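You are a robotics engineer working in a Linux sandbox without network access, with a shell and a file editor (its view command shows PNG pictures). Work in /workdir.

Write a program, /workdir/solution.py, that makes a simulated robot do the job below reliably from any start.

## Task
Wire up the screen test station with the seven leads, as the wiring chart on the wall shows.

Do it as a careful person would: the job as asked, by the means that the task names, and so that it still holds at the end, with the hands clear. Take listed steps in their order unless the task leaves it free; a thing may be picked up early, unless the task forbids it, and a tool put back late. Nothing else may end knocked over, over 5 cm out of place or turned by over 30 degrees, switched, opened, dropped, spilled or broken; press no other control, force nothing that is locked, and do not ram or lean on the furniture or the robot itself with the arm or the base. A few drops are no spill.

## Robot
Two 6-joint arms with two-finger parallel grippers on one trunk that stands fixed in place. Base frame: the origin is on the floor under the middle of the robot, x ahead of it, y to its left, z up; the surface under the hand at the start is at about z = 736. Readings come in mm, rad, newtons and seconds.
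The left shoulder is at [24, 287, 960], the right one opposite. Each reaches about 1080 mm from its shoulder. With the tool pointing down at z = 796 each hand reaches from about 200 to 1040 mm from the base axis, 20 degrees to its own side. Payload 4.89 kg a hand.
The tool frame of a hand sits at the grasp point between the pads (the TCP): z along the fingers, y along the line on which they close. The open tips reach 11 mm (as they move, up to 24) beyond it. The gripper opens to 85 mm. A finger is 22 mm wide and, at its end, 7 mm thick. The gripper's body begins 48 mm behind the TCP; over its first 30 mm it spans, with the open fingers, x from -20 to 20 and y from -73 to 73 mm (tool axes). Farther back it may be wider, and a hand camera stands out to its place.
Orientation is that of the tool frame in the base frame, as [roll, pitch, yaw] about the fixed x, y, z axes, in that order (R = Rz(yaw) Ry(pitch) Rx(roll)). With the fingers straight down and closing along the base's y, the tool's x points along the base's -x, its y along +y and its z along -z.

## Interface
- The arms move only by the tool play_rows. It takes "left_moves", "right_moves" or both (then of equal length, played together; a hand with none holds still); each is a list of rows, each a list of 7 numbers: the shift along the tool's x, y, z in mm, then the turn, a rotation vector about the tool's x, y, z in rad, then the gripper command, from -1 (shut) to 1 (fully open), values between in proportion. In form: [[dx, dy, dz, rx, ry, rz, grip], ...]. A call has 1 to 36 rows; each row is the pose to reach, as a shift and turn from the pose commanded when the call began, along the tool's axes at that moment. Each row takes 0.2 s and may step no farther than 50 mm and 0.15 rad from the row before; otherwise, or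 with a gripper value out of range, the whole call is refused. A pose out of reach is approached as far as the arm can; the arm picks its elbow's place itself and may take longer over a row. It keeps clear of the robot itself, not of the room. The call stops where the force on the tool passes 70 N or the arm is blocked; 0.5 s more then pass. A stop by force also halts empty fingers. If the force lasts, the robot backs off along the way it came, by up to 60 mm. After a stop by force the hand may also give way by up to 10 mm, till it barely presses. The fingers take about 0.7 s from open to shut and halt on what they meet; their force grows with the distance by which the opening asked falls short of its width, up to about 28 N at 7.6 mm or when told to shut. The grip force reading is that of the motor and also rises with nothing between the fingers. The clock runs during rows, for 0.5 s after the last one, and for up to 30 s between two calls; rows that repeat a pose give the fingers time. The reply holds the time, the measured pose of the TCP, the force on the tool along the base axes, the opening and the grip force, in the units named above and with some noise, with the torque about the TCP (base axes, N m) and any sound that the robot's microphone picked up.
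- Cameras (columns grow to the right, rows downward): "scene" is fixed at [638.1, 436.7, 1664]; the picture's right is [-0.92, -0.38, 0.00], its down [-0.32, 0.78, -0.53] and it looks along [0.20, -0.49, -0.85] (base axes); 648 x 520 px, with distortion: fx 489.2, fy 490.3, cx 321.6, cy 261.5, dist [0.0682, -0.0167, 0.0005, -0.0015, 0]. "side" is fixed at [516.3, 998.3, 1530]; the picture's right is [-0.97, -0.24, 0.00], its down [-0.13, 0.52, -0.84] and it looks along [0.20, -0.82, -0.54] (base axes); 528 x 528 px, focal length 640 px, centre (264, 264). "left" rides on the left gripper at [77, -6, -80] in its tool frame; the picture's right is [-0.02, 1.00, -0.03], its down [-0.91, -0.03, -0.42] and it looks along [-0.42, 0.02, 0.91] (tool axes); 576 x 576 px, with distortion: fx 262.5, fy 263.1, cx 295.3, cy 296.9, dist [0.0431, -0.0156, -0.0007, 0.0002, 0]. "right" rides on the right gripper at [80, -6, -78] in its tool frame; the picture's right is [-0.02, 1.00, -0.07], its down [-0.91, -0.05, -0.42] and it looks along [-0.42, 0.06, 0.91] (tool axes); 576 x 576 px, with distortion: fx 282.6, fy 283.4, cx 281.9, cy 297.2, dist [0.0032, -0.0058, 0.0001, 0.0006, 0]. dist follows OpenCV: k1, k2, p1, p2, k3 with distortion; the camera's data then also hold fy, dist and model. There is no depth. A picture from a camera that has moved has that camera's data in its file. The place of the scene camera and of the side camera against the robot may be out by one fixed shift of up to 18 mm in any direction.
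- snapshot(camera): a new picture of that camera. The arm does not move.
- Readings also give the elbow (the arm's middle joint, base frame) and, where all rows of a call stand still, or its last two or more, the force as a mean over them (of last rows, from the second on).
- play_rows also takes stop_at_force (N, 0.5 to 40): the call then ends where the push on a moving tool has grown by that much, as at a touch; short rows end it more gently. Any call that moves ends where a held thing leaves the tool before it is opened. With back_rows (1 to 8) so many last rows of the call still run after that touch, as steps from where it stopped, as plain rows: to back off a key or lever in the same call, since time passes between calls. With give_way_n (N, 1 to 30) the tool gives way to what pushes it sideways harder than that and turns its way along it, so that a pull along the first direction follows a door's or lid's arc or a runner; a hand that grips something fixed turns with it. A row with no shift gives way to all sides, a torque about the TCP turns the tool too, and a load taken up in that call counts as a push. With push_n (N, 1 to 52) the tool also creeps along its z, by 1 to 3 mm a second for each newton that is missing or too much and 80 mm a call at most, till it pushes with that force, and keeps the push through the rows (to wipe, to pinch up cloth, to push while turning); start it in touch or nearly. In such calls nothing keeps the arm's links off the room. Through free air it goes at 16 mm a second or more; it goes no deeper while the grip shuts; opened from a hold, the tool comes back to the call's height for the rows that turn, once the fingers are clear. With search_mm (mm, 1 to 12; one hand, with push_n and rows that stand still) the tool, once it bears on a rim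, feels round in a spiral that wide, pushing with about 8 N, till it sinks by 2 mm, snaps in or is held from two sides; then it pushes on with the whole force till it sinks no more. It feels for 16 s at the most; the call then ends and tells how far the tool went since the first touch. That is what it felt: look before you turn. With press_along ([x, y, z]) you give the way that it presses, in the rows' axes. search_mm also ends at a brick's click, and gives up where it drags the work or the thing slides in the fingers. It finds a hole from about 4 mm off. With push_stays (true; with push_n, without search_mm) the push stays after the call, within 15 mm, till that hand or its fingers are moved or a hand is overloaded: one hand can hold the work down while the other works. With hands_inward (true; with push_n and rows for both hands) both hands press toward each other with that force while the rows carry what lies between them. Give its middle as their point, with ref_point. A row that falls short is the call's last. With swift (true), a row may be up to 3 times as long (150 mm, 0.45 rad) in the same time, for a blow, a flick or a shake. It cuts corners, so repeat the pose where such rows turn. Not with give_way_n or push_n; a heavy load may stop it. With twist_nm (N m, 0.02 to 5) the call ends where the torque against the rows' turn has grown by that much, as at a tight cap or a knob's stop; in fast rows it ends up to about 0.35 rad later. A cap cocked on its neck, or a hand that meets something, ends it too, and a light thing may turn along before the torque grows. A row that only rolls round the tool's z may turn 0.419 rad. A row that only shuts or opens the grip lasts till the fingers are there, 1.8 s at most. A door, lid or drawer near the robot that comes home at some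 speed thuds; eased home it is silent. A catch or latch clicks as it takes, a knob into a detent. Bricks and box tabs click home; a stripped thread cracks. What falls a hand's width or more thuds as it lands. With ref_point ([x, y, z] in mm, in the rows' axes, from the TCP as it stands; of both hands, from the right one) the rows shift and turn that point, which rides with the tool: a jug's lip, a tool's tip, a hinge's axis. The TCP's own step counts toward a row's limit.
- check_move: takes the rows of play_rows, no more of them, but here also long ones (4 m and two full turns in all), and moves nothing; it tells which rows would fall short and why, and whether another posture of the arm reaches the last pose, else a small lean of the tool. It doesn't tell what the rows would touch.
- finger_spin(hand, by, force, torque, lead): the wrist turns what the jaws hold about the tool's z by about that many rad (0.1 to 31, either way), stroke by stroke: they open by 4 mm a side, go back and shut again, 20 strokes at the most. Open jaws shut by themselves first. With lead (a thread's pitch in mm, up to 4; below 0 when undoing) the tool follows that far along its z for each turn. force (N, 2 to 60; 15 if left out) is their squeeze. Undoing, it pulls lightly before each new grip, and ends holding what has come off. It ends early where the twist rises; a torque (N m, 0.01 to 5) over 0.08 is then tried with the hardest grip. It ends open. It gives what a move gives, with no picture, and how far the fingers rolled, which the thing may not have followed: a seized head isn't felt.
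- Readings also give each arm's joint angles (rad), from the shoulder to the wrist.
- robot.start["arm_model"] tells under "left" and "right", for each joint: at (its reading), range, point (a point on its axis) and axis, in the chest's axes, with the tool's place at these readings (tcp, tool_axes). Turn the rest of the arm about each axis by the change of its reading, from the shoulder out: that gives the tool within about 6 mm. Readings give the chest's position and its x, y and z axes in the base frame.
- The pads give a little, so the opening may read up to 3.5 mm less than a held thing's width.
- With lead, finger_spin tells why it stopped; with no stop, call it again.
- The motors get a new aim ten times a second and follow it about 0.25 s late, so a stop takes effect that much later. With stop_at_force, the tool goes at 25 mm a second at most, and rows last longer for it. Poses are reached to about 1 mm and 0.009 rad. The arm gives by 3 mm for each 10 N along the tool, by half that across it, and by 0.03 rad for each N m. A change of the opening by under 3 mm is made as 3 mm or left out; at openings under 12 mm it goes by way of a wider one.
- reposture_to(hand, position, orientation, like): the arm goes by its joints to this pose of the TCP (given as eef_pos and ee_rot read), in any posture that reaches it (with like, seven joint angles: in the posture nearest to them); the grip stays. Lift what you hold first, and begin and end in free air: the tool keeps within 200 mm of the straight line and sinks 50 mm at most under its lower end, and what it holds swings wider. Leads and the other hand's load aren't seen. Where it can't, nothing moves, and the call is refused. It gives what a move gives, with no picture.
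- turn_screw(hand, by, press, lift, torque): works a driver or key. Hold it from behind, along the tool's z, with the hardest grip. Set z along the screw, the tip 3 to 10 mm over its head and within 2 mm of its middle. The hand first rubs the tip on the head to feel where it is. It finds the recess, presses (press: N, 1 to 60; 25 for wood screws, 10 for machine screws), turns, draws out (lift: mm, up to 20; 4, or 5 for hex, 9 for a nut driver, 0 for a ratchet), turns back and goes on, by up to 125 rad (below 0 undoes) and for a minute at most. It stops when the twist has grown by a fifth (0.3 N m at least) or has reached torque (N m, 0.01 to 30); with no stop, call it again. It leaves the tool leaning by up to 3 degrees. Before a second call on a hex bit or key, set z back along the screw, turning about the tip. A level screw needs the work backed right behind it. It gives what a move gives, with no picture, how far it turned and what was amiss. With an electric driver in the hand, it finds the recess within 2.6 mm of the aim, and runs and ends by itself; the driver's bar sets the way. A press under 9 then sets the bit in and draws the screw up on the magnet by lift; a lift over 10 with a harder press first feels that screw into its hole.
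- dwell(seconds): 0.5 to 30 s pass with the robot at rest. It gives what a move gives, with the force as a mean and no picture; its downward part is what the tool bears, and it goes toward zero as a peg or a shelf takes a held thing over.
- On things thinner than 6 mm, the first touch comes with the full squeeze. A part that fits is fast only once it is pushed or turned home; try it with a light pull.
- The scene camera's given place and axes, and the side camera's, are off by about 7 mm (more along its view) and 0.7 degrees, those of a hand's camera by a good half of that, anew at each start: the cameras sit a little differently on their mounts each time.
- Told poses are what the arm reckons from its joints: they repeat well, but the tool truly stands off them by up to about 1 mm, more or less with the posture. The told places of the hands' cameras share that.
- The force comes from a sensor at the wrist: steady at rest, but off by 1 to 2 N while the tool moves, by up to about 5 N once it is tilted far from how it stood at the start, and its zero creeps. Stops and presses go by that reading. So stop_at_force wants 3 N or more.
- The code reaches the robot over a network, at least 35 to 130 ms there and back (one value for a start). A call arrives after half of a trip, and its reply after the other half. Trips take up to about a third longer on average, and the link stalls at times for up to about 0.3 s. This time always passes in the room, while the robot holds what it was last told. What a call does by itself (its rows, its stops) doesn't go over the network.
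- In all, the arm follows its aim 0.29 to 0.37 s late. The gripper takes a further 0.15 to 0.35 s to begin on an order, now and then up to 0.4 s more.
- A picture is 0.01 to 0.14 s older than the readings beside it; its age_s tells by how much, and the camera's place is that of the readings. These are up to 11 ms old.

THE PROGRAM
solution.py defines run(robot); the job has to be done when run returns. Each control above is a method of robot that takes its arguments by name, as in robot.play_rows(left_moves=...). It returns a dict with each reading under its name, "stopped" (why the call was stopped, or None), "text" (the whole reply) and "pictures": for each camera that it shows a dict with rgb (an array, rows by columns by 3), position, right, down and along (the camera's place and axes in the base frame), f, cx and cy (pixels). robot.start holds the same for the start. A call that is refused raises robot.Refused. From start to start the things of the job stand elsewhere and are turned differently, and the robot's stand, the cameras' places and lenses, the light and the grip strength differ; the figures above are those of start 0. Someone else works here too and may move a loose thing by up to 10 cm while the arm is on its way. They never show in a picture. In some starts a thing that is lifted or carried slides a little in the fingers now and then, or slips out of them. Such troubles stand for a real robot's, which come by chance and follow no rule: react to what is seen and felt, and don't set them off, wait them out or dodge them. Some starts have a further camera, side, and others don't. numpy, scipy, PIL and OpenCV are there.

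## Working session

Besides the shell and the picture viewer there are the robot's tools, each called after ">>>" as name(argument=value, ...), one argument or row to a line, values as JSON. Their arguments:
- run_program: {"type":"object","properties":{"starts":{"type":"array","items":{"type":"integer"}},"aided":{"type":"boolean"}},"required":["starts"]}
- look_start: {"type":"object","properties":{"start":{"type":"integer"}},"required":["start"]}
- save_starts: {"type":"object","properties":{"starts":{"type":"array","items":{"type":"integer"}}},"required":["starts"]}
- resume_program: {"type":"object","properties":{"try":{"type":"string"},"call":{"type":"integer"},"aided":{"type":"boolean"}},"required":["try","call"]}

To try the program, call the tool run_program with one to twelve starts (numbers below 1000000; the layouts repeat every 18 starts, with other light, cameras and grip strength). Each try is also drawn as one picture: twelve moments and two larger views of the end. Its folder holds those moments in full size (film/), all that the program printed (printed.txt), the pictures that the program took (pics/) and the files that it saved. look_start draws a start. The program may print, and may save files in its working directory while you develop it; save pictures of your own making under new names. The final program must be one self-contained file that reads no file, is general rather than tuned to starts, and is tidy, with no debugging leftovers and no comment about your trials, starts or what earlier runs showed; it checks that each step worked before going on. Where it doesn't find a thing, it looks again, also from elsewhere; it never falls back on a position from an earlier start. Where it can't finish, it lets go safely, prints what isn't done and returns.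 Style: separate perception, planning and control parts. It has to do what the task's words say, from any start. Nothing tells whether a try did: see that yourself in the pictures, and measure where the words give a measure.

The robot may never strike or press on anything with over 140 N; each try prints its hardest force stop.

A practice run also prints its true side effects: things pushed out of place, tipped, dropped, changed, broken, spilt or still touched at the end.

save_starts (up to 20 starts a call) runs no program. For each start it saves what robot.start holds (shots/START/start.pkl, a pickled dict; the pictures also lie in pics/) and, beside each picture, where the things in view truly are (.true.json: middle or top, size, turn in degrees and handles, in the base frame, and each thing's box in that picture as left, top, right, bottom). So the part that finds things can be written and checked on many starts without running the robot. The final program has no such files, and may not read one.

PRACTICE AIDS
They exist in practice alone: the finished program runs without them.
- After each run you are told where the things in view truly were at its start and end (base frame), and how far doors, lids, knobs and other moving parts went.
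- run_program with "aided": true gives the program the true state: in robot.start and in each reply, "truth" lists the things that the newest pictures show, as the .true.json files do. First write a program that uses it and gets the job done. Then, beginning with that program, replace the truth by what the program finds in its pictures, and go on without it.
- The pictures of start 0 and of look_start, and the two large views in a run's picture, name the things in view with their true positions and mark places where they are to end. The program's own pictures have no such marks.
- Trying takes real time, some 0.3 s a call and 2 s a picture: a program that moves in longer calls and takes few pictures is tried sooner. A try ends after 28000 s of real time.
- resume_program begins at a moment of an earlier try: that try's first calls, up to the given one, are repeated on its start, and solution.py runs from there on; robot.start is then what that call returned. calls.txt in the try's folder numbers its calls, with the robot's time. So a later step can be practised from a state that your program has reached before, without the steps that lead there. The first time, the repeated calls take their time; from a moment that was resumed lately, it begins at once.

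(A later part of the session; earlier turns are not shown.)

View /workdir/w/scene0.png

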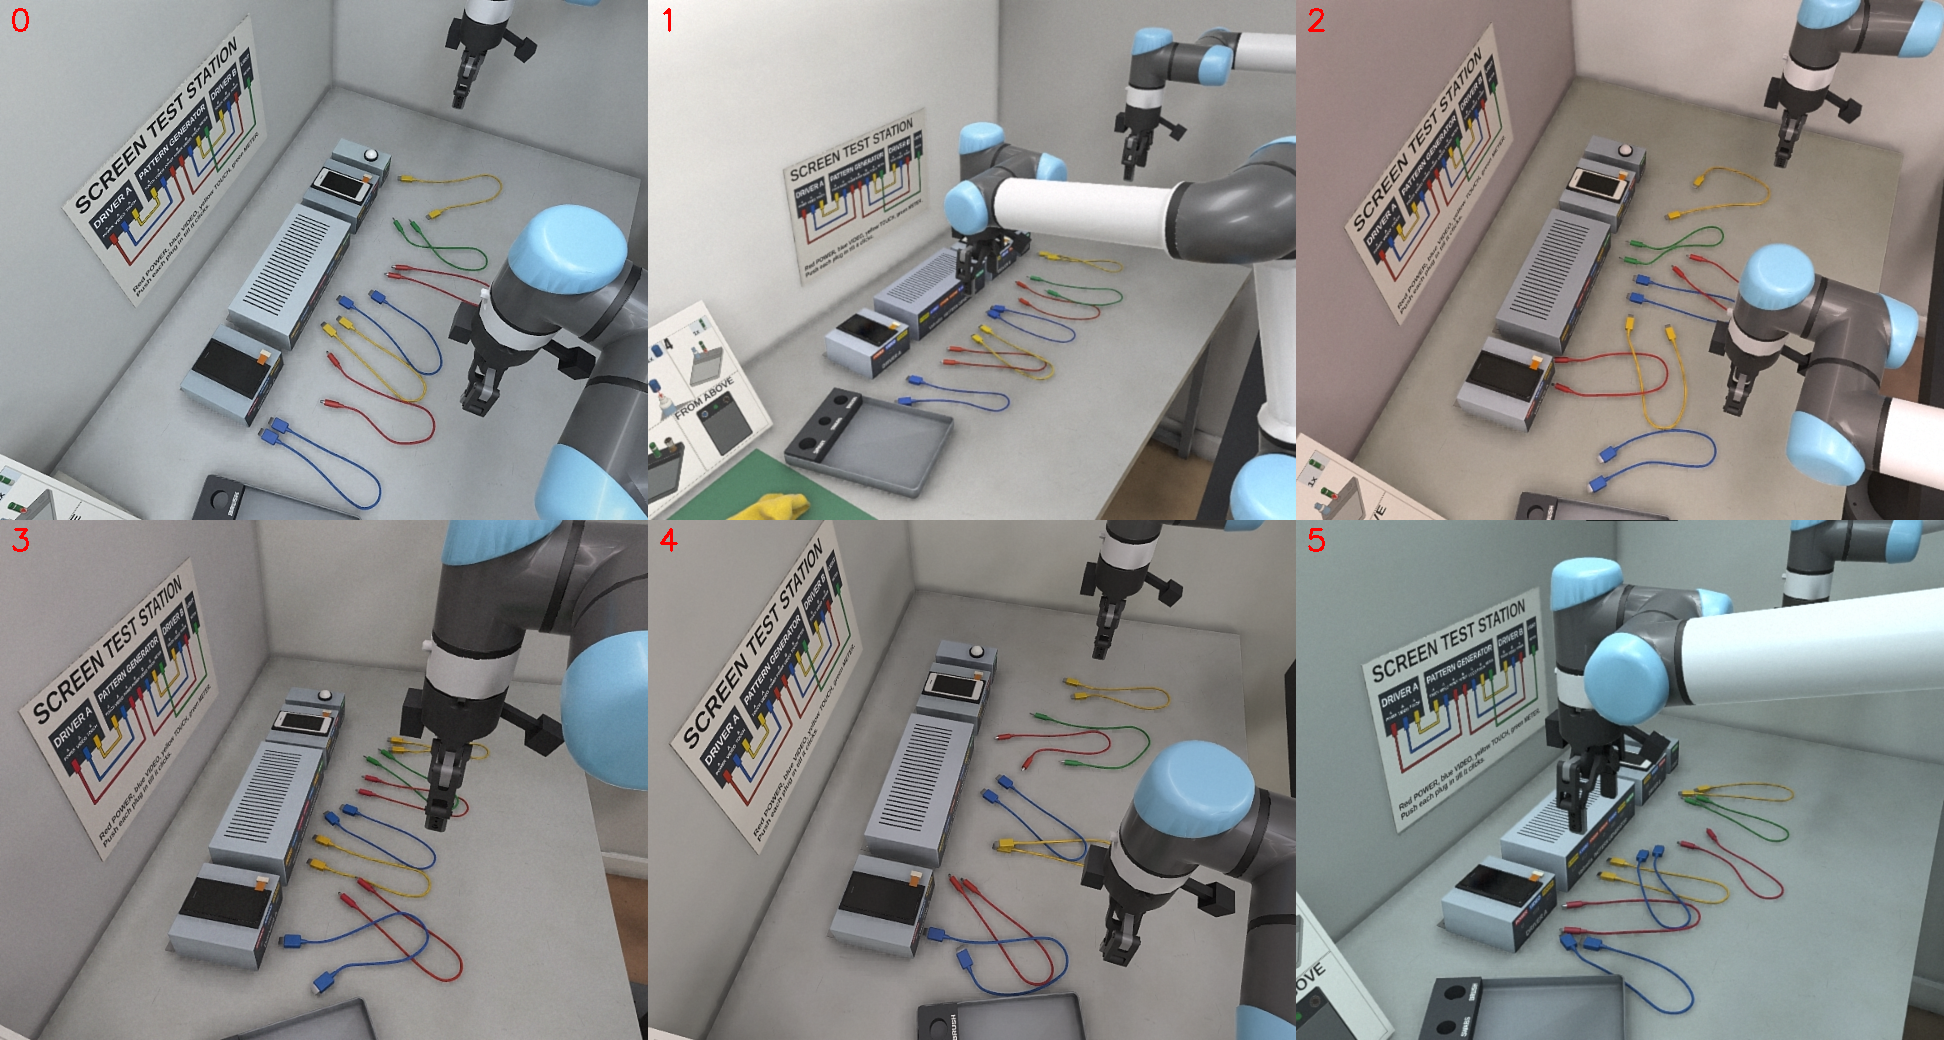

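View /workdir/w/scene1.png

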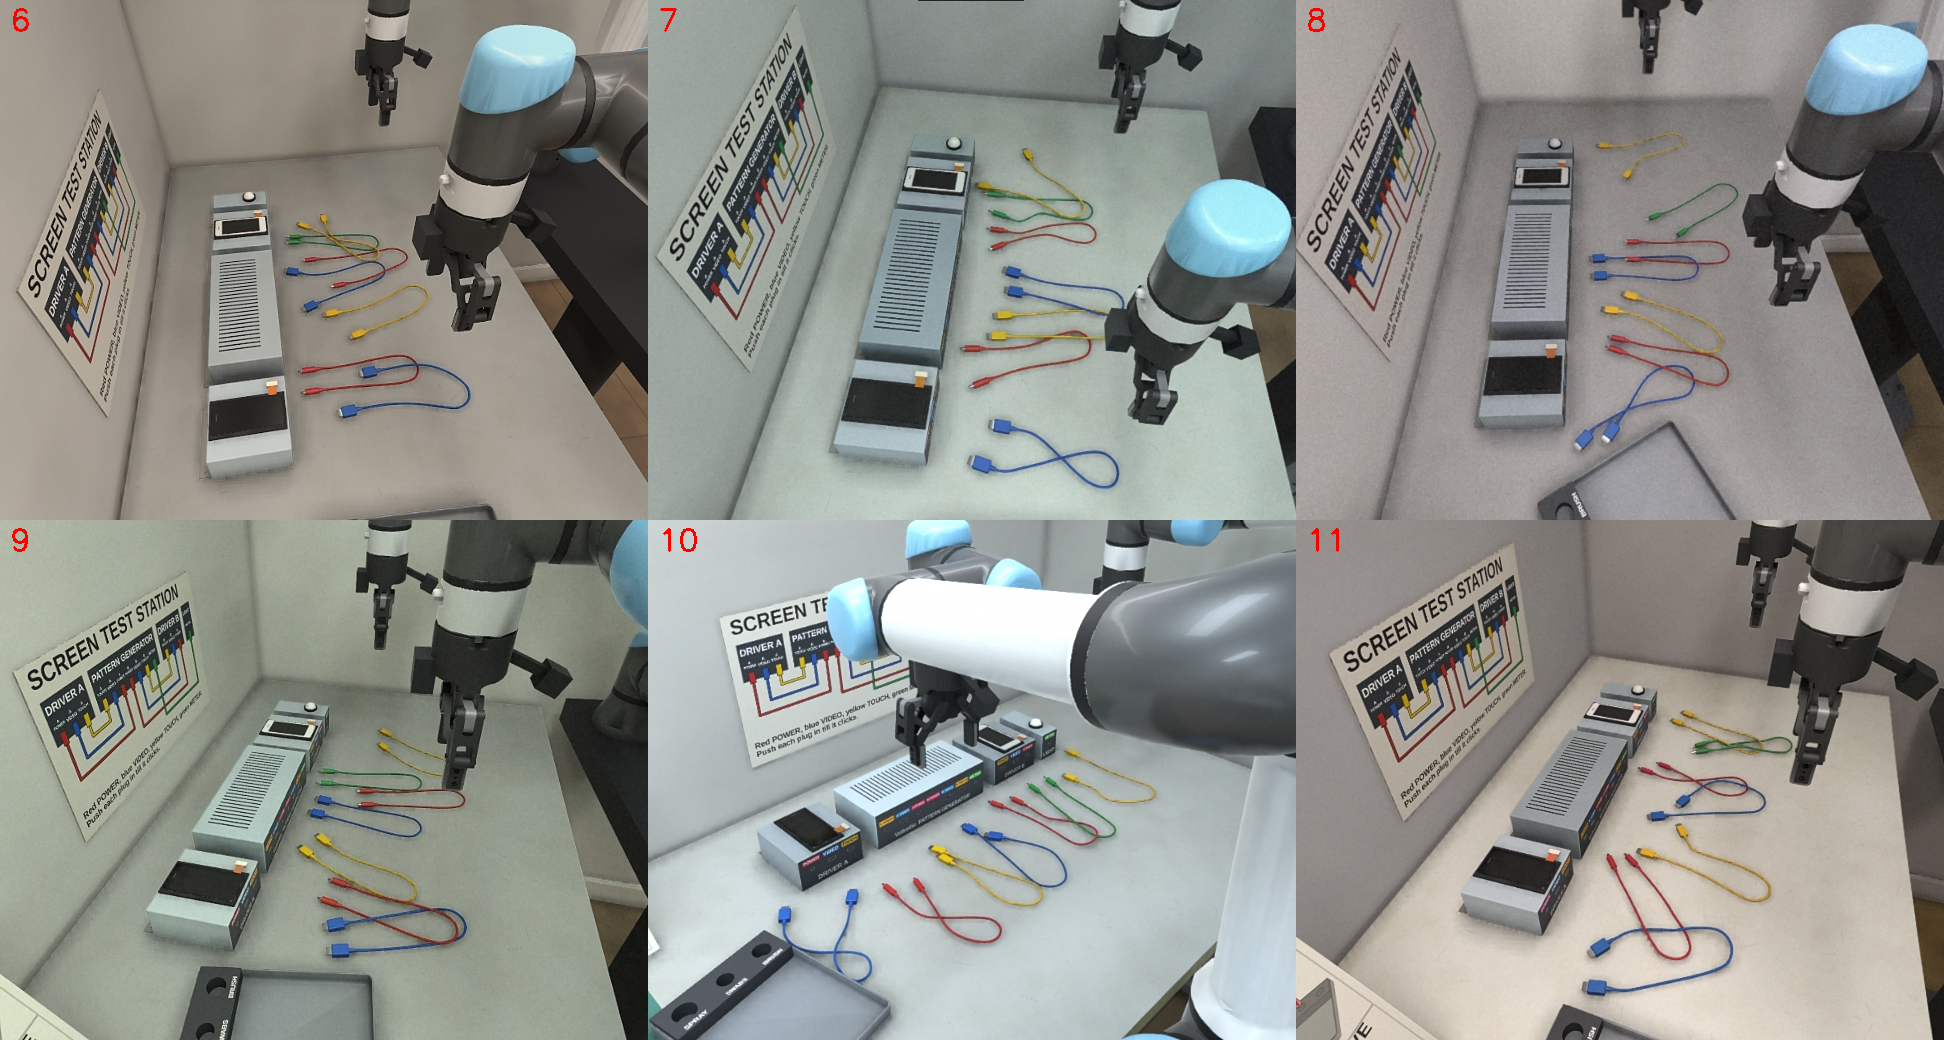

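View /workdir/w/scene2.png

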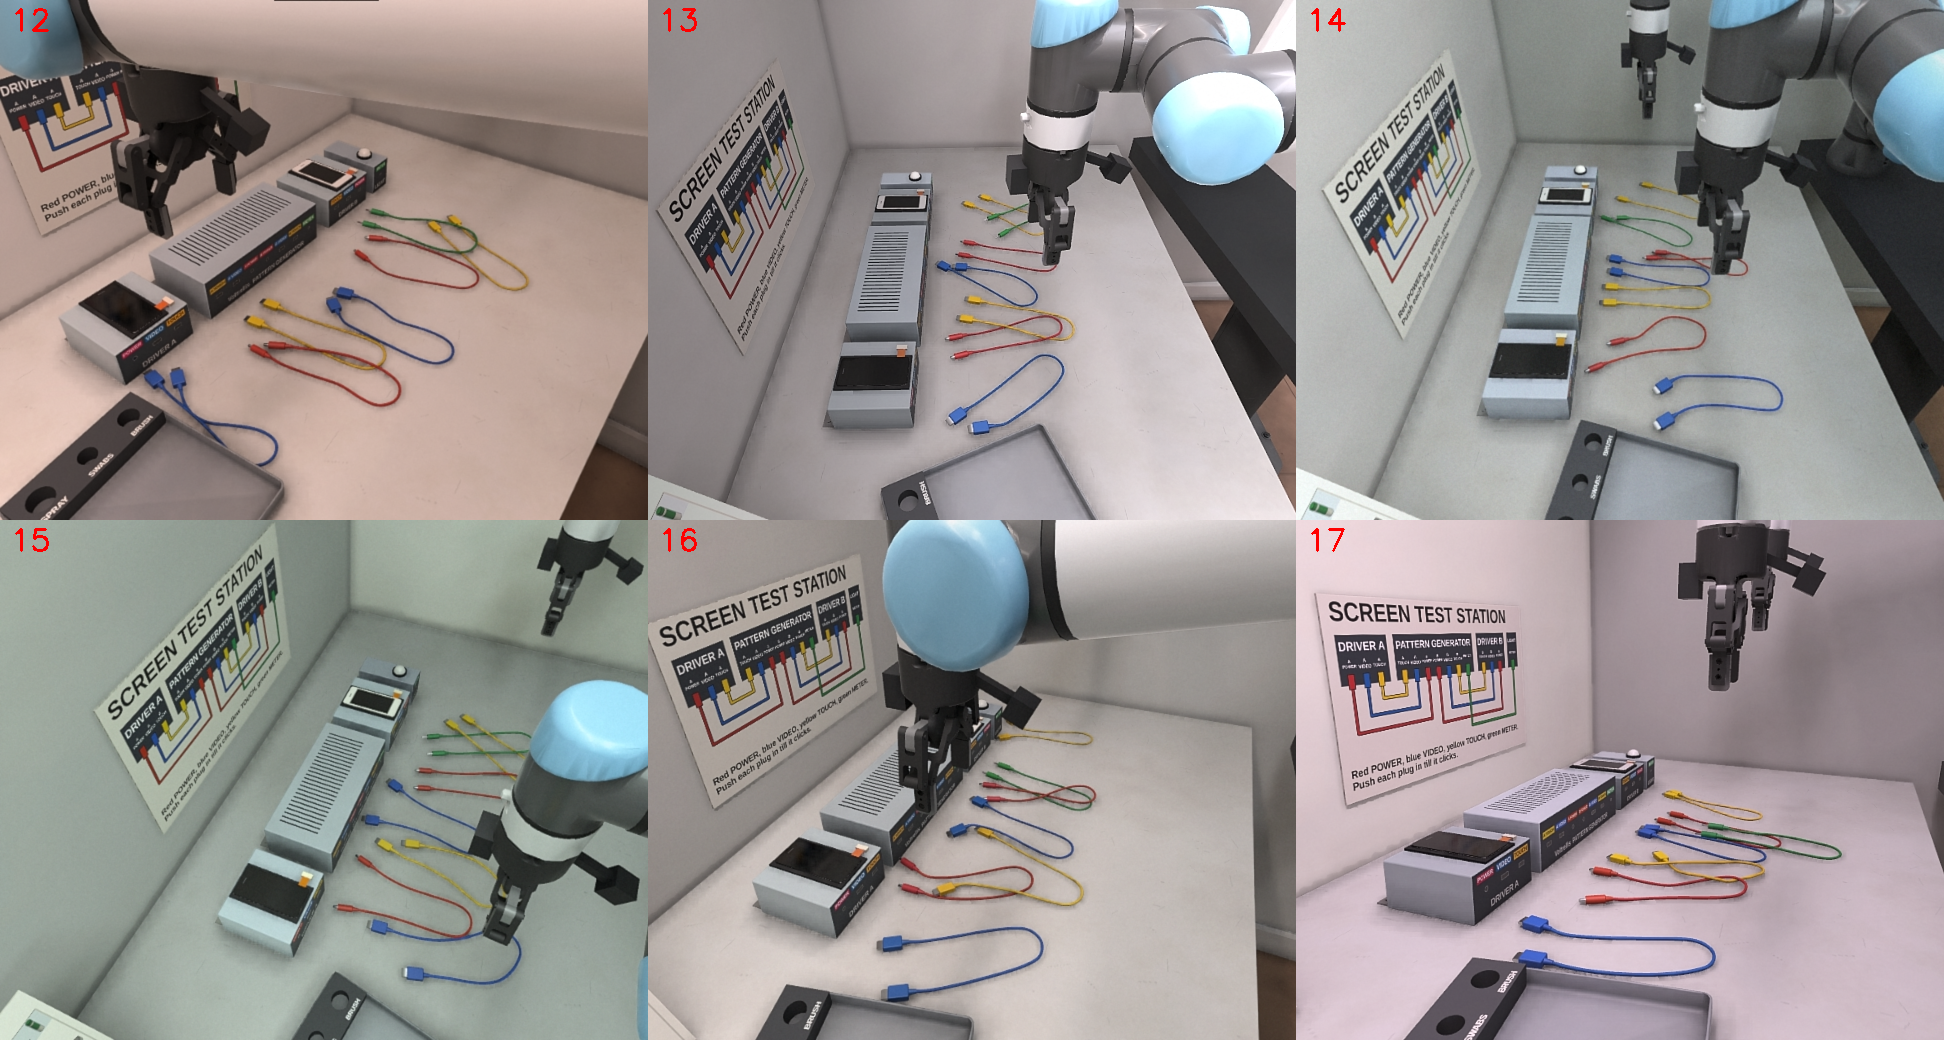

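```bash
cd /workdir; python3 -c "
import json
for s in range(18):
    t=json.load(open(f'shots/{s}/pics/000_scene.true.json'))['things']
    print(s,' | '.join(f\"{x['name'].split()[0][0]} {[int(v) for v in x['centre']]} {int(x['yaw'])} {x.get('tilt')}\" for x in t if 'plug' in x['name']))
    print('    ',sorted({(x['name'],tuple(x.get('size',[]))) for x in t if 'lead' not in x['name']}))
"
```

```text
0 b [809, 279, 742] -95 90 | b [801, 254, 742] -94 90 | r [728, 182, 742] -81 90 | r [755, 101, 742] -121 90 | y [786, 45, 741] -113 90 | y [760, 18, 741] -107 90 | b [776, -26, 742] -103 90 | b [718, -64, 742] -105 90 | r [702, -127, 742] -81 90 | r [694, -153, 742] -73 90
     [('blue plug', (19.0, 11.0, 45.0)), ('red plug', (12.0, 12.0, 46.0)), ('yellow plug', (15.0, 10.0, 45.0))]
1 b [763, 281, 755] -53 90 | b [781, 214, 755] -84 90 | r [748, 127, 755] -66 90 | r [759, 79, 755] -68 90 | y [733, 22, 755] -116 87 | y [734, -21, 754] -106 90 | b [746, -85, 755] -105 90 | b [745, -114, 755] -76 90 | r [703, -172, 755] -107 90 | r [744, -241, 755] -107 90
     [('blue plug', (19.0, 11.0, 45.0)), ('red plug', (11.0, 11.0, 45.0)), ('yellow plug', (15.0, 10.0, 45.0))]
2 b [675, 395, 754] -42 90 | b [676, 341, 754] -36 90 | r [801, 250, 754] -93 90 | r [824, 196, 754] -71 90 | y [725, 77, 754] -169 93 | y [640, 72, 753] -144 90 | b [730, 14, 754] -88 90 | b [731, -32, 754] -88 90 | r [667, -76, 755] -123 88 | r [642, -123, 754] -89 90
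     [('blue plug', (19.0, 10.0, 44.0)), ('red plug', (11.0, 11.0, 45.0)), ('yellow plug', (15.0, 9.0, 44.0))]
3 b [756, 341, 738] -33 90 | b [825, 292, 738] -75 90 | r [758, 192, 739] -117 90 | r [737, 151, 739] -117 90 | y [832, 133, 738] -98 90 | y [841, 75, 738] -101 90 | b [841, 15, 738] -124 90 | b [811, -18, 738] -102 90 | r [793, -77, 739] -93 90 | r [791, -122, 739] -95 90
     [('blue plug', (20.0, 11.0, 46.0)), ('red plug', (12.0, 12.0, 47.0)), ('yellow plug', (16.0, 10.0, 46.0))]
4 b [691, 274, 744] -138 90 | b [748, 249, 744] -87 90 | r [743, 153, 745] -128 90 | r [717, 151, 745] -115 90 | y [676, 61, 744] -84 90 | y [674, 56, 753] -69 91 | b [730, -41, 744] -113 90 | b [709, -82, 744] -116 90 | r [677, -140, 745] -16 90 | r [740, -195, 745] -64 90
     [('blue plug', (19.0, 10.0, 45.0)), ('red plug', (11.0, 11.0, 45.0)), ('yellow plug', (15.0, 10.0, 45.0))]
5 b [750, 273, 745] -125 90 | b [713, 263, 745] -85 90 | r [756, 247, 746] -74 90 | r [783, 188, 746] -57 90 | y [762, 94, 745] -88 90 | y [764, 48, 745] -88 90 | b [729, 15, 746] -173 87 | b [707, -11, 746] -170 87 | r [663, -52, 746] -93 90 | r [632, -104, 746] -139 90
     [('blue plug', (19.0, 10.0, 44.0)), ('red plug', (11.0, 11.0, 45.0)), ('yellow plug', (15.0, 9.0, 44.0))]
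6 b [718, 221, 749] -86 90 | b [662, 149, 749] -86 90 | r [777, 170, 749] -91 90 | r [777, 124, 749] -91 90 | y [663, 58, 748] -75 90 | y [707, -6, 748] -86 90 | b [749, -34, 749] -70 90 | b [774, -145, 749] -111 90 | r [675, -84, 749] -84 90 | r [727, -177, 749] -90 90
     [('blue plug', (19.0, 10.0, 45.0)), ('red plug', (11.0, 11.0, 45.0)), ('yellow plug', (15.0, 10.0, 45.0))]
7 b [716, 247, 747] -95 90 | b [745, 309, 747] -103 90 | r [757, 175, 748] -63 90 | r [778, 112, 748] -84 90 | y [732, 82, 747] -84 90 | y [724, 38, 747] -80 90 | b [705, -17, 747] -97 90 | b [711, -62, 747] -104 90 | r [746, -125, 748] -60 90 | r [751, -167, 748] -94 90
     [('blue plug', (20.0, 11.0, 46.0)), ('red plug', (12.0, 12.0, 47.0)), ('yellow plug', (16.0, 10.0, 46.0))]
8 b [792, 365, 748] -43 90 | b [746, 353, 748] -37 90 | r [734, 205, 749] -112 90 | r [729, 181, 749] -105 90 | y [739, 117, 748] -100 90 | y [699, 85, 748] -110 90 | b [761, 32, 748] -89 90 | b [764, -14, 748] -86 90 | r [689, -10, 749] -93 90 | r [688, -59, 749] -92 90
     [('blue plug', (19.0, 11.0, 45.0)), ('red plug', (11.0, 11.0, 45.0)), ('yellow plug', (15.0, 10.0, 45.0))]
9 b [678, 252, 749] -79 90 | b [690, 207, 750] -72 87 | r [707, 162, 750] -106 90 | r [694, 118, 750] -107 90 | y [765, 51, 749] -127 90 | y [737, 15, 749] -127 90 | b [759, -60, 749] -101 90 | b [751, -105, 749] -101 90 | r [658, -103, 750] -82 90 | r [665, -149, 750] -82 90
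     [('blue plug', (19.0, 11.0, 45.0)), ('red plug', (12.0, 12.0, 46.0)), ('yellow plug', (15.0, 10.0, 45.0))]
10 b [737, 439, 755] -121 90 | b [700, 333, 755] -130 90 | r [649, 229, 755] -103 89 | r [672, 274, 755] -89 90 | y [673, 148, 754] -81 90 | y [702, 141, 754] -71 90 | b [714, 54, 755] -85 90 | b [664, 33, 755] -55 90 | r [741, -44, 755] -74 90 | r [723, -85, 755] -85 90
     [('blue plug', (19.0, 10.0, 44.0)), ('red plug', (11.0, 11.0, 45.0)), ('yellow plug', (15.0, 9.0, 44.0))]
11 b [731, 365, 741] -81 90 | b [746, 303, 741] -38 90 | r [779, 136, 741] -142 90 | r [745, 122, 741] -127 90 | y [721, 98, 740] -97 90 | y [671, 26, 740] -147 90 | b [725, -3, 741] -67 90 | b [685, -59, 742] -28 86 | r [747, -162, 742] -111 87 | r [781, -135, 741] -104 90
     [('blue plug', (19.0, 10.0, 44.0)), ('red plug', (11.0, 11.0, 45.0)), ('yellow plug', (15.0, 9.0, 44.0))]
12 b [793, 287, 749] -102 89 | b [766, 269, 749] -125 90 | r [701, 165, 749] -92 90 | r [684, 141, 750] -65 88 | y [744, 118, 748] -85 90 | y [748, 72, 748] -85 90 | b [660, 19, 749] -126 90 | b [660, -16, 749] -78 90 | r [689, -119, 749] -108 90 | r [694, -179, 749] -67 90
     [('blue plug', (19.0, 10.0, 44.0)), ('red plug', (11.0, 11.0, 44.0)), ('yellow plug', (15.0, 9.0, 44.0))]
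13 b [725, 255, 746] -88 90 | b [760, 229, 746] -59 90 | r [742, 108, 746] -81 90 | r [747, 64, 746] -83 90 | y [721, 22, 746] -110 88 | y [698, -28, 745] -109 90 | b [754, -140, 746] -131 90 | b [715, -132, 746] -104 90 | r [704, -170, 746] -111 90 | r [688, -213, 746] -111 90
     [('blue plug', (19.0, 10.0, 44.0)), ('red plug', (11.0, 11.0, 45.0)), ('yellow plug', (15.0, 9.0, 44.0))]
14 b [665, 281, 751] -62 90 | b [659, 216, 751] -59 90 | r [780, 171, 751] -68 90 | r [737, 116, 751] -77 90 | y [748, 15, 750] -95 90 | y [742, -30, 750] -99 90 | b [730, -75, 751] -108 90 | b [730, -118, 751] -109 90 | r [622, -134, 752] -102 87 | r [646, -117, 751] -95 90
     [('blue plug', (20.0, 11.0, 46.0)), ('red plug', (12.0, 12.0, 46.0)), ('yellow plug', (16.0, 10.0, 46.0))]
15 b [617, 302, 740] -71 90 | b [698, 256, 740] -81 90 | r [765, 250, 740] -73 90 | r [769, 152, 740] -103 90 | y [748, 104, 739] -101 90 | y [703, 79, 739] -74 90 | b [792, 62, 740] -75 90 | b [782, -35, 740] -109 90 | r [726, -54, 740] -70 90 | r [739, -98, 740] -71 90
     [('blue plug', (19.0, 10.0, 44.0)), ('red plug', (11.0, 11.0, 45.0)), ('yellow plug', (15.0, 9.0, 44.0))]
16 b [694, 325, 737] -62 90 | b [739, 258, 737] -61 90 | r [763, 155, 738] -90 90 | r [793, 104, 738] -110 90 | y [710, 134, 738] -41 94 | y [700, -23, 737] -106 90 | b [747, -7, 740] -46 78 | b [742, -106, 737] -108 90 | r [743, -168, 738] -82 89 | r [720, -125, 738] -72 90
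     [('blue plug', (20.0, 11.0, 46.0)), ('red plug', (12.0, 12.0, 47.0)), ('yellow plug', (16.0, 10.0, 46.0))]
17 b [741, 344, 741] -90 90 | b [771, 275, 741] -102 90 | r [721, 195, 742] -66 90 | r [739, 111, 742] -95 90 | y [669, 31, 741] -140 90 | y [730, 58, 741] -109 88 | b [716, -63, 741] -112 90 | b [713, -88, 741] -90 90 | r [699, -131, 742] -109 90 | r [684, -175, 742] -109 90
     [('blue plug', (20.0, 11.0, 46.0)), ('red plug', (12.0, 12.0, 46.0)), ('yellow plug', (16.0, 10.0, 46.0))]
```

```bash
cd /workdir; cat > w/base.py <<'E'
import numpy as np, pickle, time
from scipy.spatial.transform import Rotation as Rot
R0 = np.diag([-1., 1., -1.])
def ori(yaw=0., pitch=0., roll=0.):
    return Rot.from_euler('ZYX', [np.radians(yaw), -np.radians(pitch), np.radians(roll)]).as_matrix() @ R0
class Rig:
    def __init__(s, robot):
        s.r = robot; s.last = robot.start; s.n = 0
        s.p = {h: np.array(robot.start[h+'_eef_pos'], float) for h in ('left','right')}
        s.R = {h: Rot.from_euler('xyz', robot.start[h+'_ee_rot']).as_matrix() for h in ('left','right')}
        s.g = {h: 1. if robot.start[h+'_grip_width']>80 else -1. for h in ('left','right')}
    def meas(s,h):
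        return np.array(s.last[h+'_eef_pos'],float), Rot.from_euler('xyz', s.last[h+'_ee_rot']).as_matrix()
    def go(s, h, p=None, R=None, w=None, step=45., hold=0, verbose=True, **kw):
        p = s.p[h] if p is None else np.array(p, float); R = s.R[h] if R is None else R
        if w is not None: s.g[h] = float(np.clip(w/42.5-1,-1,1))
        d = s.R[h].T @ (p - s.p[h]); rv = Rot.from_matrix(s.R[h].T @ R).as_rotvec()
        n = int(max(1, np.ceil(np.linalg.norm(d)/step), np.ceil(np.linalg.norm(rv)/0.14)))
        rows = [[*map(float,d*k/n), *map(float,rv*k/n), s.g[h]] for k in range(1, n+1)]
        rows += [rows[-1]]*hold
        t=time.time()
        s.last = s.r.play_rows(**{h+'_moves': rows}, **kw)
        s.p[h], s.R[h] = p, R
        mp, mR = s.meas(h)
        if verbose: print(h,'t',s.last['time'],'aim',p.round(1),'err',(mp-p).round(1),(Rot.from_matrix(mR@R.T).as_rotvec()*57.3).round(2),'F',s.last[h+'_contact_force'],'T',s.last[h+'_wrist_torque'],'w',s.last[h+'_grip_width'],s.last[h+'_gripper_force'],'stop',s.last['stopped'],'pics',list(s.last['pictures']),round(time.time()-t,1), [l for l in s.last['text'].split('\n') if not l.startswith(('left_','right_','chest','time'))])
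        if s.last['stopped']: s.p[h], s.R[h] = mp, mR
        return s.last
    def snap(s, c, name):
        t=time.time()
        r = s.r.snapshot(camera=c); pic = dict(r['pictures'][c]); pic['read']={k:v for k,v in r.items() if k!='pictures'}; pic['last']={k:v for k,v in s.last.items() if k!='pictures'}
        pickle.dump(pic, open(f'{name}.pkl','wb')); print('snap',name,round(time.time()-t,1))
        return pic
E
cat w/base.py > solution.py; cat >> solution.py <<'E'
def run(robot):
    g = Rig(robot)
    print([a for a in dir(robot) if not a.startswith('_')])
    r=g.go('left',[680,150,900],ori())
    print(r['text']); print(r.keys())
    p=g.snap('left','a0'); print(p['read'])
    g.go('right',[680,-250,900],ori()); g.snap('right','a1')
    for i,y in enumerate((180,40)):
        g.go('left',[840,y,850],ori(0,30)); g.snap('left',f'b{i}')
    g.go('left',[790,180,810],ori(0,35)); g.snap('left','c0')
    g.go('left',[820,180,790],ori(0,20)); g.snap('left','c1')
    g.go('left',[800,265,800],ori(0,0)); g.snap('left','c2')
    g.go('left',[700,300,1000],ori())
    for i,y in enumerate((-100,-300)):
        g.go('right',[820,y,850],ori(0,30)); g.snap('right',f'b{i+2}')
    g.go('right',[900,-100,1050],ori(0,50)); g.snap('right','chart')
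E
```

```text
(no output)
```

>>> run_program(
  starts=[0],
  aided=true,
)

```text
start 0: the program ran to its end; ended at 19 s after 21 calls; force stops 0; side effects: none; picture: runs/002_start0/film.png
truly, at the start (base frame, mm): blue video lead middle [684.0, 284.0, 739.0]; blue plug middle [809.0, 279.0, 742.0], turned -95.0 degrees; blue plug middle [801.0, 254.0, 742.0], turned -94.0 degrees; red power lead middle [625.0, 155.0, 739.0]; red plug middle [728.0, 182.0, 742.0], turned -81.0 degrees; red plug middle [755.0, 101.0, 742.0], turned -121.0 degrees; yellow touch lead middle [658.0, 74.0, 739.0]; yellow plug middle [786.0, 45.0, 741.0], turned -113.0 degrees; yellow plug middle [760.0, 18.0, 741.0], turned -107.0 degrees; blue video lead middle [636.0, 1.0, 739.0]; blue plug middle [776.0, -26.0, 742.0], turned -103.0 degrees; blue plug middle [718.0, -64.0, 742.0], turned -105.0 degrees; red power lead middle [577.0, -153.0, 739.0]; red plug middle [702.0, -127.0, 742.0], turned -81.0 degrees; red plug middle [694.0, -153.0, 742.0], turned -73.0 degrees; green meter lead middle [610.0, -232.0, 740.0]
truly, at the end (base frame, mm): blue video lead middle [684.0, 284.0, 739.0]; blue plug middle [809.0, 279.0, 742.0], turned -95.0 degrees; blue plug middle [801.0, 254.0, 742.0], turned -94.0 degrees; red power lead middle [625.0, 155.0, 739.0]; red plug middle [728.0, 182.0, 742.0], turned -81.0 degrees; red plug middle [755.0, 101.0, 742.0], turned -121.0 degrees; yellow touch lead middle [658.0, 74.0, 739.0]; yellow plug middle [786.0, 45.0, 741.0], turned -113.0 degrees; yellow plug middle [760.0, 18.0, 741.0], turned -107.0 degrees; blue video lead middle [636.0, 1.0, 739.0]; blue plug middle [776.0, -26.0, 742.0], turned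 -103.0 degrees; blue plug middle [718.0, -64.0, 742.0], turned -105.0 degrees; red power lead middle [577.0, -153.0, 739.0]; red plug middle [702.0, -127.0, 742.0], turned -81.0 degrees; red plug middle [694.0, -153.0, 742.0], turned -73.0 degrees; green meter lead middle [610.0, -232.0, 740.0]
 'foot_top_z': [736.0, 748.0]}, {'name': 'green meter lead', 'centre': [610.0, -232.0, 740.0], 'corners': [[530.0, -218.0, 739.0], [533.0, -256.0, 738.0], [719.0, -244.0, 742.0], [716.0, -241.0, 741.0]], 'top_z': 744.0}]}
right t 3.5 aim [ 680. -250.  900.] err [-0.2  0.   0.3] [-0.21  0.   -0.02] F [0.6, -0.2, 0.5] T [0.04, 0.08, 0.0] w 85.2 0.0 stop None pics [] 1.0 ["right joints allow a turn about the tool's z of: [2.967, -2.967]"]
snap a1 0.6
left t 5.2 aim [840. 180. 850.] err [0.2 1.2 0.3] [ 0.03  0.09 -0.02] F [-0.2, 1.0, 0.3] T [-0.13, -0.01, -0.02] w 85.2 0.2 stop None pics [] 0.9 ["left joints allow a turn about the tool's z of: [3.142, -2.793]"]
snap b0 1.0
left t 6.8 aim [840.  40. 850.] err [-0.2  0.   0.2] [0.28 0.09 0.13] F [-0.5, 0.9, 0.0] T [-0.12, -0.06, -0.03] w 85.2 0.1 stop None pics [] 0.9 ["left joints allow a turn about the tool's z of: [3.316, -2.618]"]
snap b1 0.6
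left t 8.4 aim [790. 180. 810.] err [0.8 0.5 0. ] [-0.03  0.11 -0.23] F [-0.4, 1.1, -0.1] T [-0.13, -0.06, -0.07] w 85.2 0.1 stop None pics [] 0.8 ["left joints allow a turn about the tool's z of: [3.142, -2.793]"]
snap c0 0.6
left t 9.8 aim [820. 180. 790.] err [ 0.4  0.4 -0.1] [-0.03  0.   -0.05] F [-0.3, 0.7, -0.1] T [-0.12, -0.02, -0.01] w 85.2 0.0 stop None pics [] 0.7 ["left joints allow a turn about the tool's z of: [3.142, -2.793]"]
snap c1 0.6
left t 11.1 aim [800. 265. 800.] err [0.3 0.  1. ] [ 0.02 -0.   -0.09] F [-0.1, -0.2, 0.5] T [0.03, -0.01, 0.01] w 85.2 0.0 stop None pics [] 0.8 ["left joints allow a turn about the tool's z of: [2.967, -2.967]"]
snap c2 0.8
left t 13.1 aim [ 700.  300. 1000.] err [-0.4  0.3 -0.4] [ 0.09  0.11 -0.03] F [-0.1, 0.1, -0.7] T [0.0, 0.01, 0.01] w 85.2 0.1 stop None pics [] 1.0 ["left joints allow a turn about the tool's z of: [2.967, -2.967]"]
right t 14.9 aim [ 820. -100.  850.] err [ 0.1 -0.2  0. ] [-0.02  0.09 -0.1 ] F [0.0, -0.5, 1.7] T [0.06, 0.13, 0.07] w 85.2 0.0 stop None pics [] 1.0 ["right joints allow a turn about the tool's z of: [2.793, -3.142]"]
snap b2 0.6
right t 16.7 aim [ 820. -300.  850.] err [-0.1 -0.2 -0.3] [ 0.18 -0.02  0.01] F [0.3, 0.4, 1.9] T [-0.07, 0.19, 0.0] w 85.2 0.0 stop None pics [] 0.9 ["right joints allow a turn about the tool's z of: [2.967, -2.967]"]
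snap b3 0.8
right t 18.9 aim [ 900. -100. 1050.] err [0.4 0.1 0.4] [-0.21  0.21 -0.27] F [0.2, -0.4, 2.9] T [0.02, 0.36, 0.07] w 85.2 0.0 stop None pics [] 1.2 ["right joints allow a turn about the tool's z of: [2.793, -3.142]"]
snap chart 0.6
```

```bash
cd /workdir; ls . runs/* runs/*/pics; head -30 runs/002_start0/printed.txt | cut -c1-900; cat runs/002_start0/calls.txt | head -5 | cut -c1-300
```

```text
.:
pics
runs
shots
solution.py
start0
w

runs/002_start0:
a0.pkl
a1.pkl
b0.pkl
b1.pkl
b2.pkl
b3.pkl
c0.pkl
c1.pkl
c2.pkl
calls.txt
chart.pkl
film
film.png
pics
printed.txt
solution.py

runs/002_start0/pics:
000_left.json
000_left.png
000_right.json
000_right.png
000_scene.json
000_scene.png
000_side.json
000_side.png
002_left.json
002_left.png
004_right.json
004_right.png
007_left.json
007_left.png
009_left.json
009_left.png
011_left.json
011_left.png
013_left.json
013_left.png
016_left.json
016_left.png
019_right.json
019_right.png
022_right.json
022_right.png
024_right.json
024_right.png
['Refused', 'start']
left t 1.7 aim [680. 150. 900.] err [ 0.  -0.3  0.3] [ 0.02  0.11 -0.03] F [-0.2, -0.5, 0.5] T [0.05, -0.04, 0.0] w 85.2 0.0 stop None pics [] 1.0 ["left joints allow a turn about the tool's z of: [3.142, -2.793]"]
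time: 1.7
left_eef_pos: [680.0, 149.7, 900.3]
left_ee_rot: [-3.142, -0.002, 3.141]
left_contact_force: [-0.2, -0.5, 0.5]
left_wrist_torque: [0.05, -0.04, 0.0]
left_grip_width: 85.2
left_gripper_force: 0.0
left_joint angles: [0.211, 0.536, 0.0, 1.522, 2.054, 1.569, 0.211]
left_elbow: [271.1, 368.0, 1325.0]
right_eef_pos: [685.1, -406.1, 1030.6]
right_ee_rot: [-3.141, 0.002, 3.142]
right_contact_force: [0.0, -0.3, 0.7]
right_wrist_torque: [0.05, 0.0, 0.01]
right_grip_width: 85.2
right_gripper_force: 0.0
right_joint angles: [-0.194, 0.311, 0.0, 1.499, 1.81, 1.571, -0.194]
right_elbow: [189.1, -438.2, 1365.0]
left joints allow a turn about the tool's z of: [3.142, -2.793]
chest position: [-0.2, -0.2, 959.9]
chest axes: [[1.0, -0.0001, 0.0002], [0.0001, 1.0, 0.0001], [-0.0002, -0.0001, 1.0]]
dict_keys(['stopped', 'text', 'time', 'left_eef_pos', 'left_ee_rot', 'left_contact_force', 'left_wrist_torque', 'left_grip_width', 'left_gripper_force', 'left_joint angles', 'left_elbow', 'right_eef_pos', 'right_ee_rot', 'right_contact_force', 'right_wrist_torque', 'right_grip_width', 'right_gripper_force', 'right_joint angles', 'right_elbow', "left joints allow a turn about the tool's z of", 'chest position', 'chest axes', 'truth', 'pictures'])
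snap a0 0.6
{'stopped': None, 'text': 'taken', 'taken': '', 'truth': [{'name': 'blue video lead', 'centre': [684.0, 284.0, 739.0], 'corners': [[599.0, 283.0, 738.0], [780.0, 256.0, 742.0], [789.0, 281.0, 742.0], [610.0, 320.0, 738.0]], 'top_z': 742.0}, {'name': 'blue plug', 'centre': [809.0, 279.0, 742.0], 'size': [19.0, 11.0, 45.0], 'yaw': -95.0, 'tilt': 90, 'foot_top_z': [736.0, 747.0]}, {'name': 'blue plug', 'centre': [801.0, 254.0, 742.0], 'size': [19.0, 11.0, 45.0], 'yaw': -94.0, 'tilt': 90, 'foot_top_z': [736.0, 747.0]}, {'name': 'red power lead', 'centre': [625.0, 155.0, 739.0], 'corners': [[547.0, 177.0, 739.0], [547.0, 134.0, 738.0], [737.0, 112.0, 742.0], [707.0, 179.0, 742.0]], 'top_z': 742.0}, {'name': 'red plug', 'centre': [728.0, 182.0, 742.0], 'size': [12.0, 12.0, 46.0], 'yaw': -81.0, 'tilt': 90, 'foot_top_z': [736.0, 749.0]}, {'name': 'red plug', 'centre': [755.0, 101.0, 742.0], 'siz
right t 3.5 aim [ 680. -250.  900.] err [-0.2  0.   0.3] [-0.21  0.   -0.02] F [0.6, -0.2, 0.5] T [0.04, 0.08, 0.0] w 85.2 0.0 stop None pics [] 1.0 ["right joints allow a turn about the tool's z of: [2.967, -2.967]"]
snap a1 0.6
left t 5.2 aim [840. 180. 850.] err [0.2 1.2 0.3] [ 0.03  0.09 -0.02] F [-0.2, 1.0, 0.3] T [-0.13, -0.01, -0.02] w 85.2 0.2 stop None pics [] 0.9 ["left joints allow a turn about the tool's z of: [3.142, -2.793]"]
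snap b0 1.0
left t 6.8 aim [840.  40. 850.] err [-0.2  0.   0.2] [0.28 0.09 0.13] F [-0.5, 0.9, 0.0] T [-0.12, -0.06, -0.03] w 85.2 0.1 stop None pics [] 0.9 ["left joints allow a turn about the tool's z of: [3.316, -2.618]"]
1 1.7 s play_rows
2 1.8 s snapshot
3 3.5 s play_rows
4 3.5 s snapshot
5 5.2 s play_rows
```

```bash
cd /workdir; cat > w/v.py <<'E'
import pickle, numpy as np, cv2, json, sys
from PIL import Image
def load(f): return pickle.load(open(f,'rb'))
def grid(ims, cols, out, names=None):
    h=max(i.shape[0] for i in ims); w=max(i.shape[1] for i in ims)
    rows=(len(ims)+cols-1)//cols
    G=np.zeros((rows*h,cols*w,3),np.uint8)
    for k,i in enumerate(ims):
        if i.ndim==2: i=np.dstack([i]*3)
        i=np.ascontiguousarray(np.clip(i,0,255).astype(np.uint8))
        if names: cv2.putText(i,str(names[k]),(3,14),0,0.45,(255,0,255),1)
        G[k//cols*h:k//cols*h+i.shape[0],k%cols*w:k%cols*w+i.shape[1]]=i
    Image.fromarray(G).save(out)
def proj(c,P):
    P=np.asarray(P,float); d=P-np.asarray(c['position'])
    z=d@np.asarray(c['along']); x=d@np.asarray(c['right'])/z; y=d@np.asarray(c['down'])/z
    k1,k2,p1,p2,k3=c.get('dist',np.zeros(5)); r=x*x+y*y; s=1+k1*r+k2*r*r+k3*r**3
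    xd=x*s+2*p1*x*y+p2*(r+2*x*x); yd=y*s+p1*(r+2*y*y)+2*p2*x*y
    return np.stack([c['f']*xd+c['cx']-.5,c.get('fy',c['f'])*yd+c['cy']-.5],-1)
def ortho(c,o,u,v,nu,nv):
    U,V=np.meshgrid(np.arange(nu),np.arange(nv))
    q=proj(c,np.asarray(o)+U[...,None]*np.asarray(u)+V[...,None]*np.asarray(v)).astype(np.float32)
    return cv2.remap(c['rgb'],q[...,0],q[...,1],cv2.INTER_CUBIC)
E
python3 -c "
import sys; sys.path.insert(0,'w')
from v import *
n=['a0','a1','b0','b1','b2','b3']
grid([load(f'runs/002_start0/{k}.pkl')['rgb'][::-1,::-1] for k in n],3,'w/o.png',n)
n=['c0','c1','c2','chart']
grid([cv2.resize(load(f'runs/002_start0/{k}.pkl')['rgb'][::-1,::-1],None,fx=1.5,fy=1.5,interpolation=cv2.INTER_CUBIC) for k in n],2,'w/o2.png',n)
"
```

```text
(no output)
```

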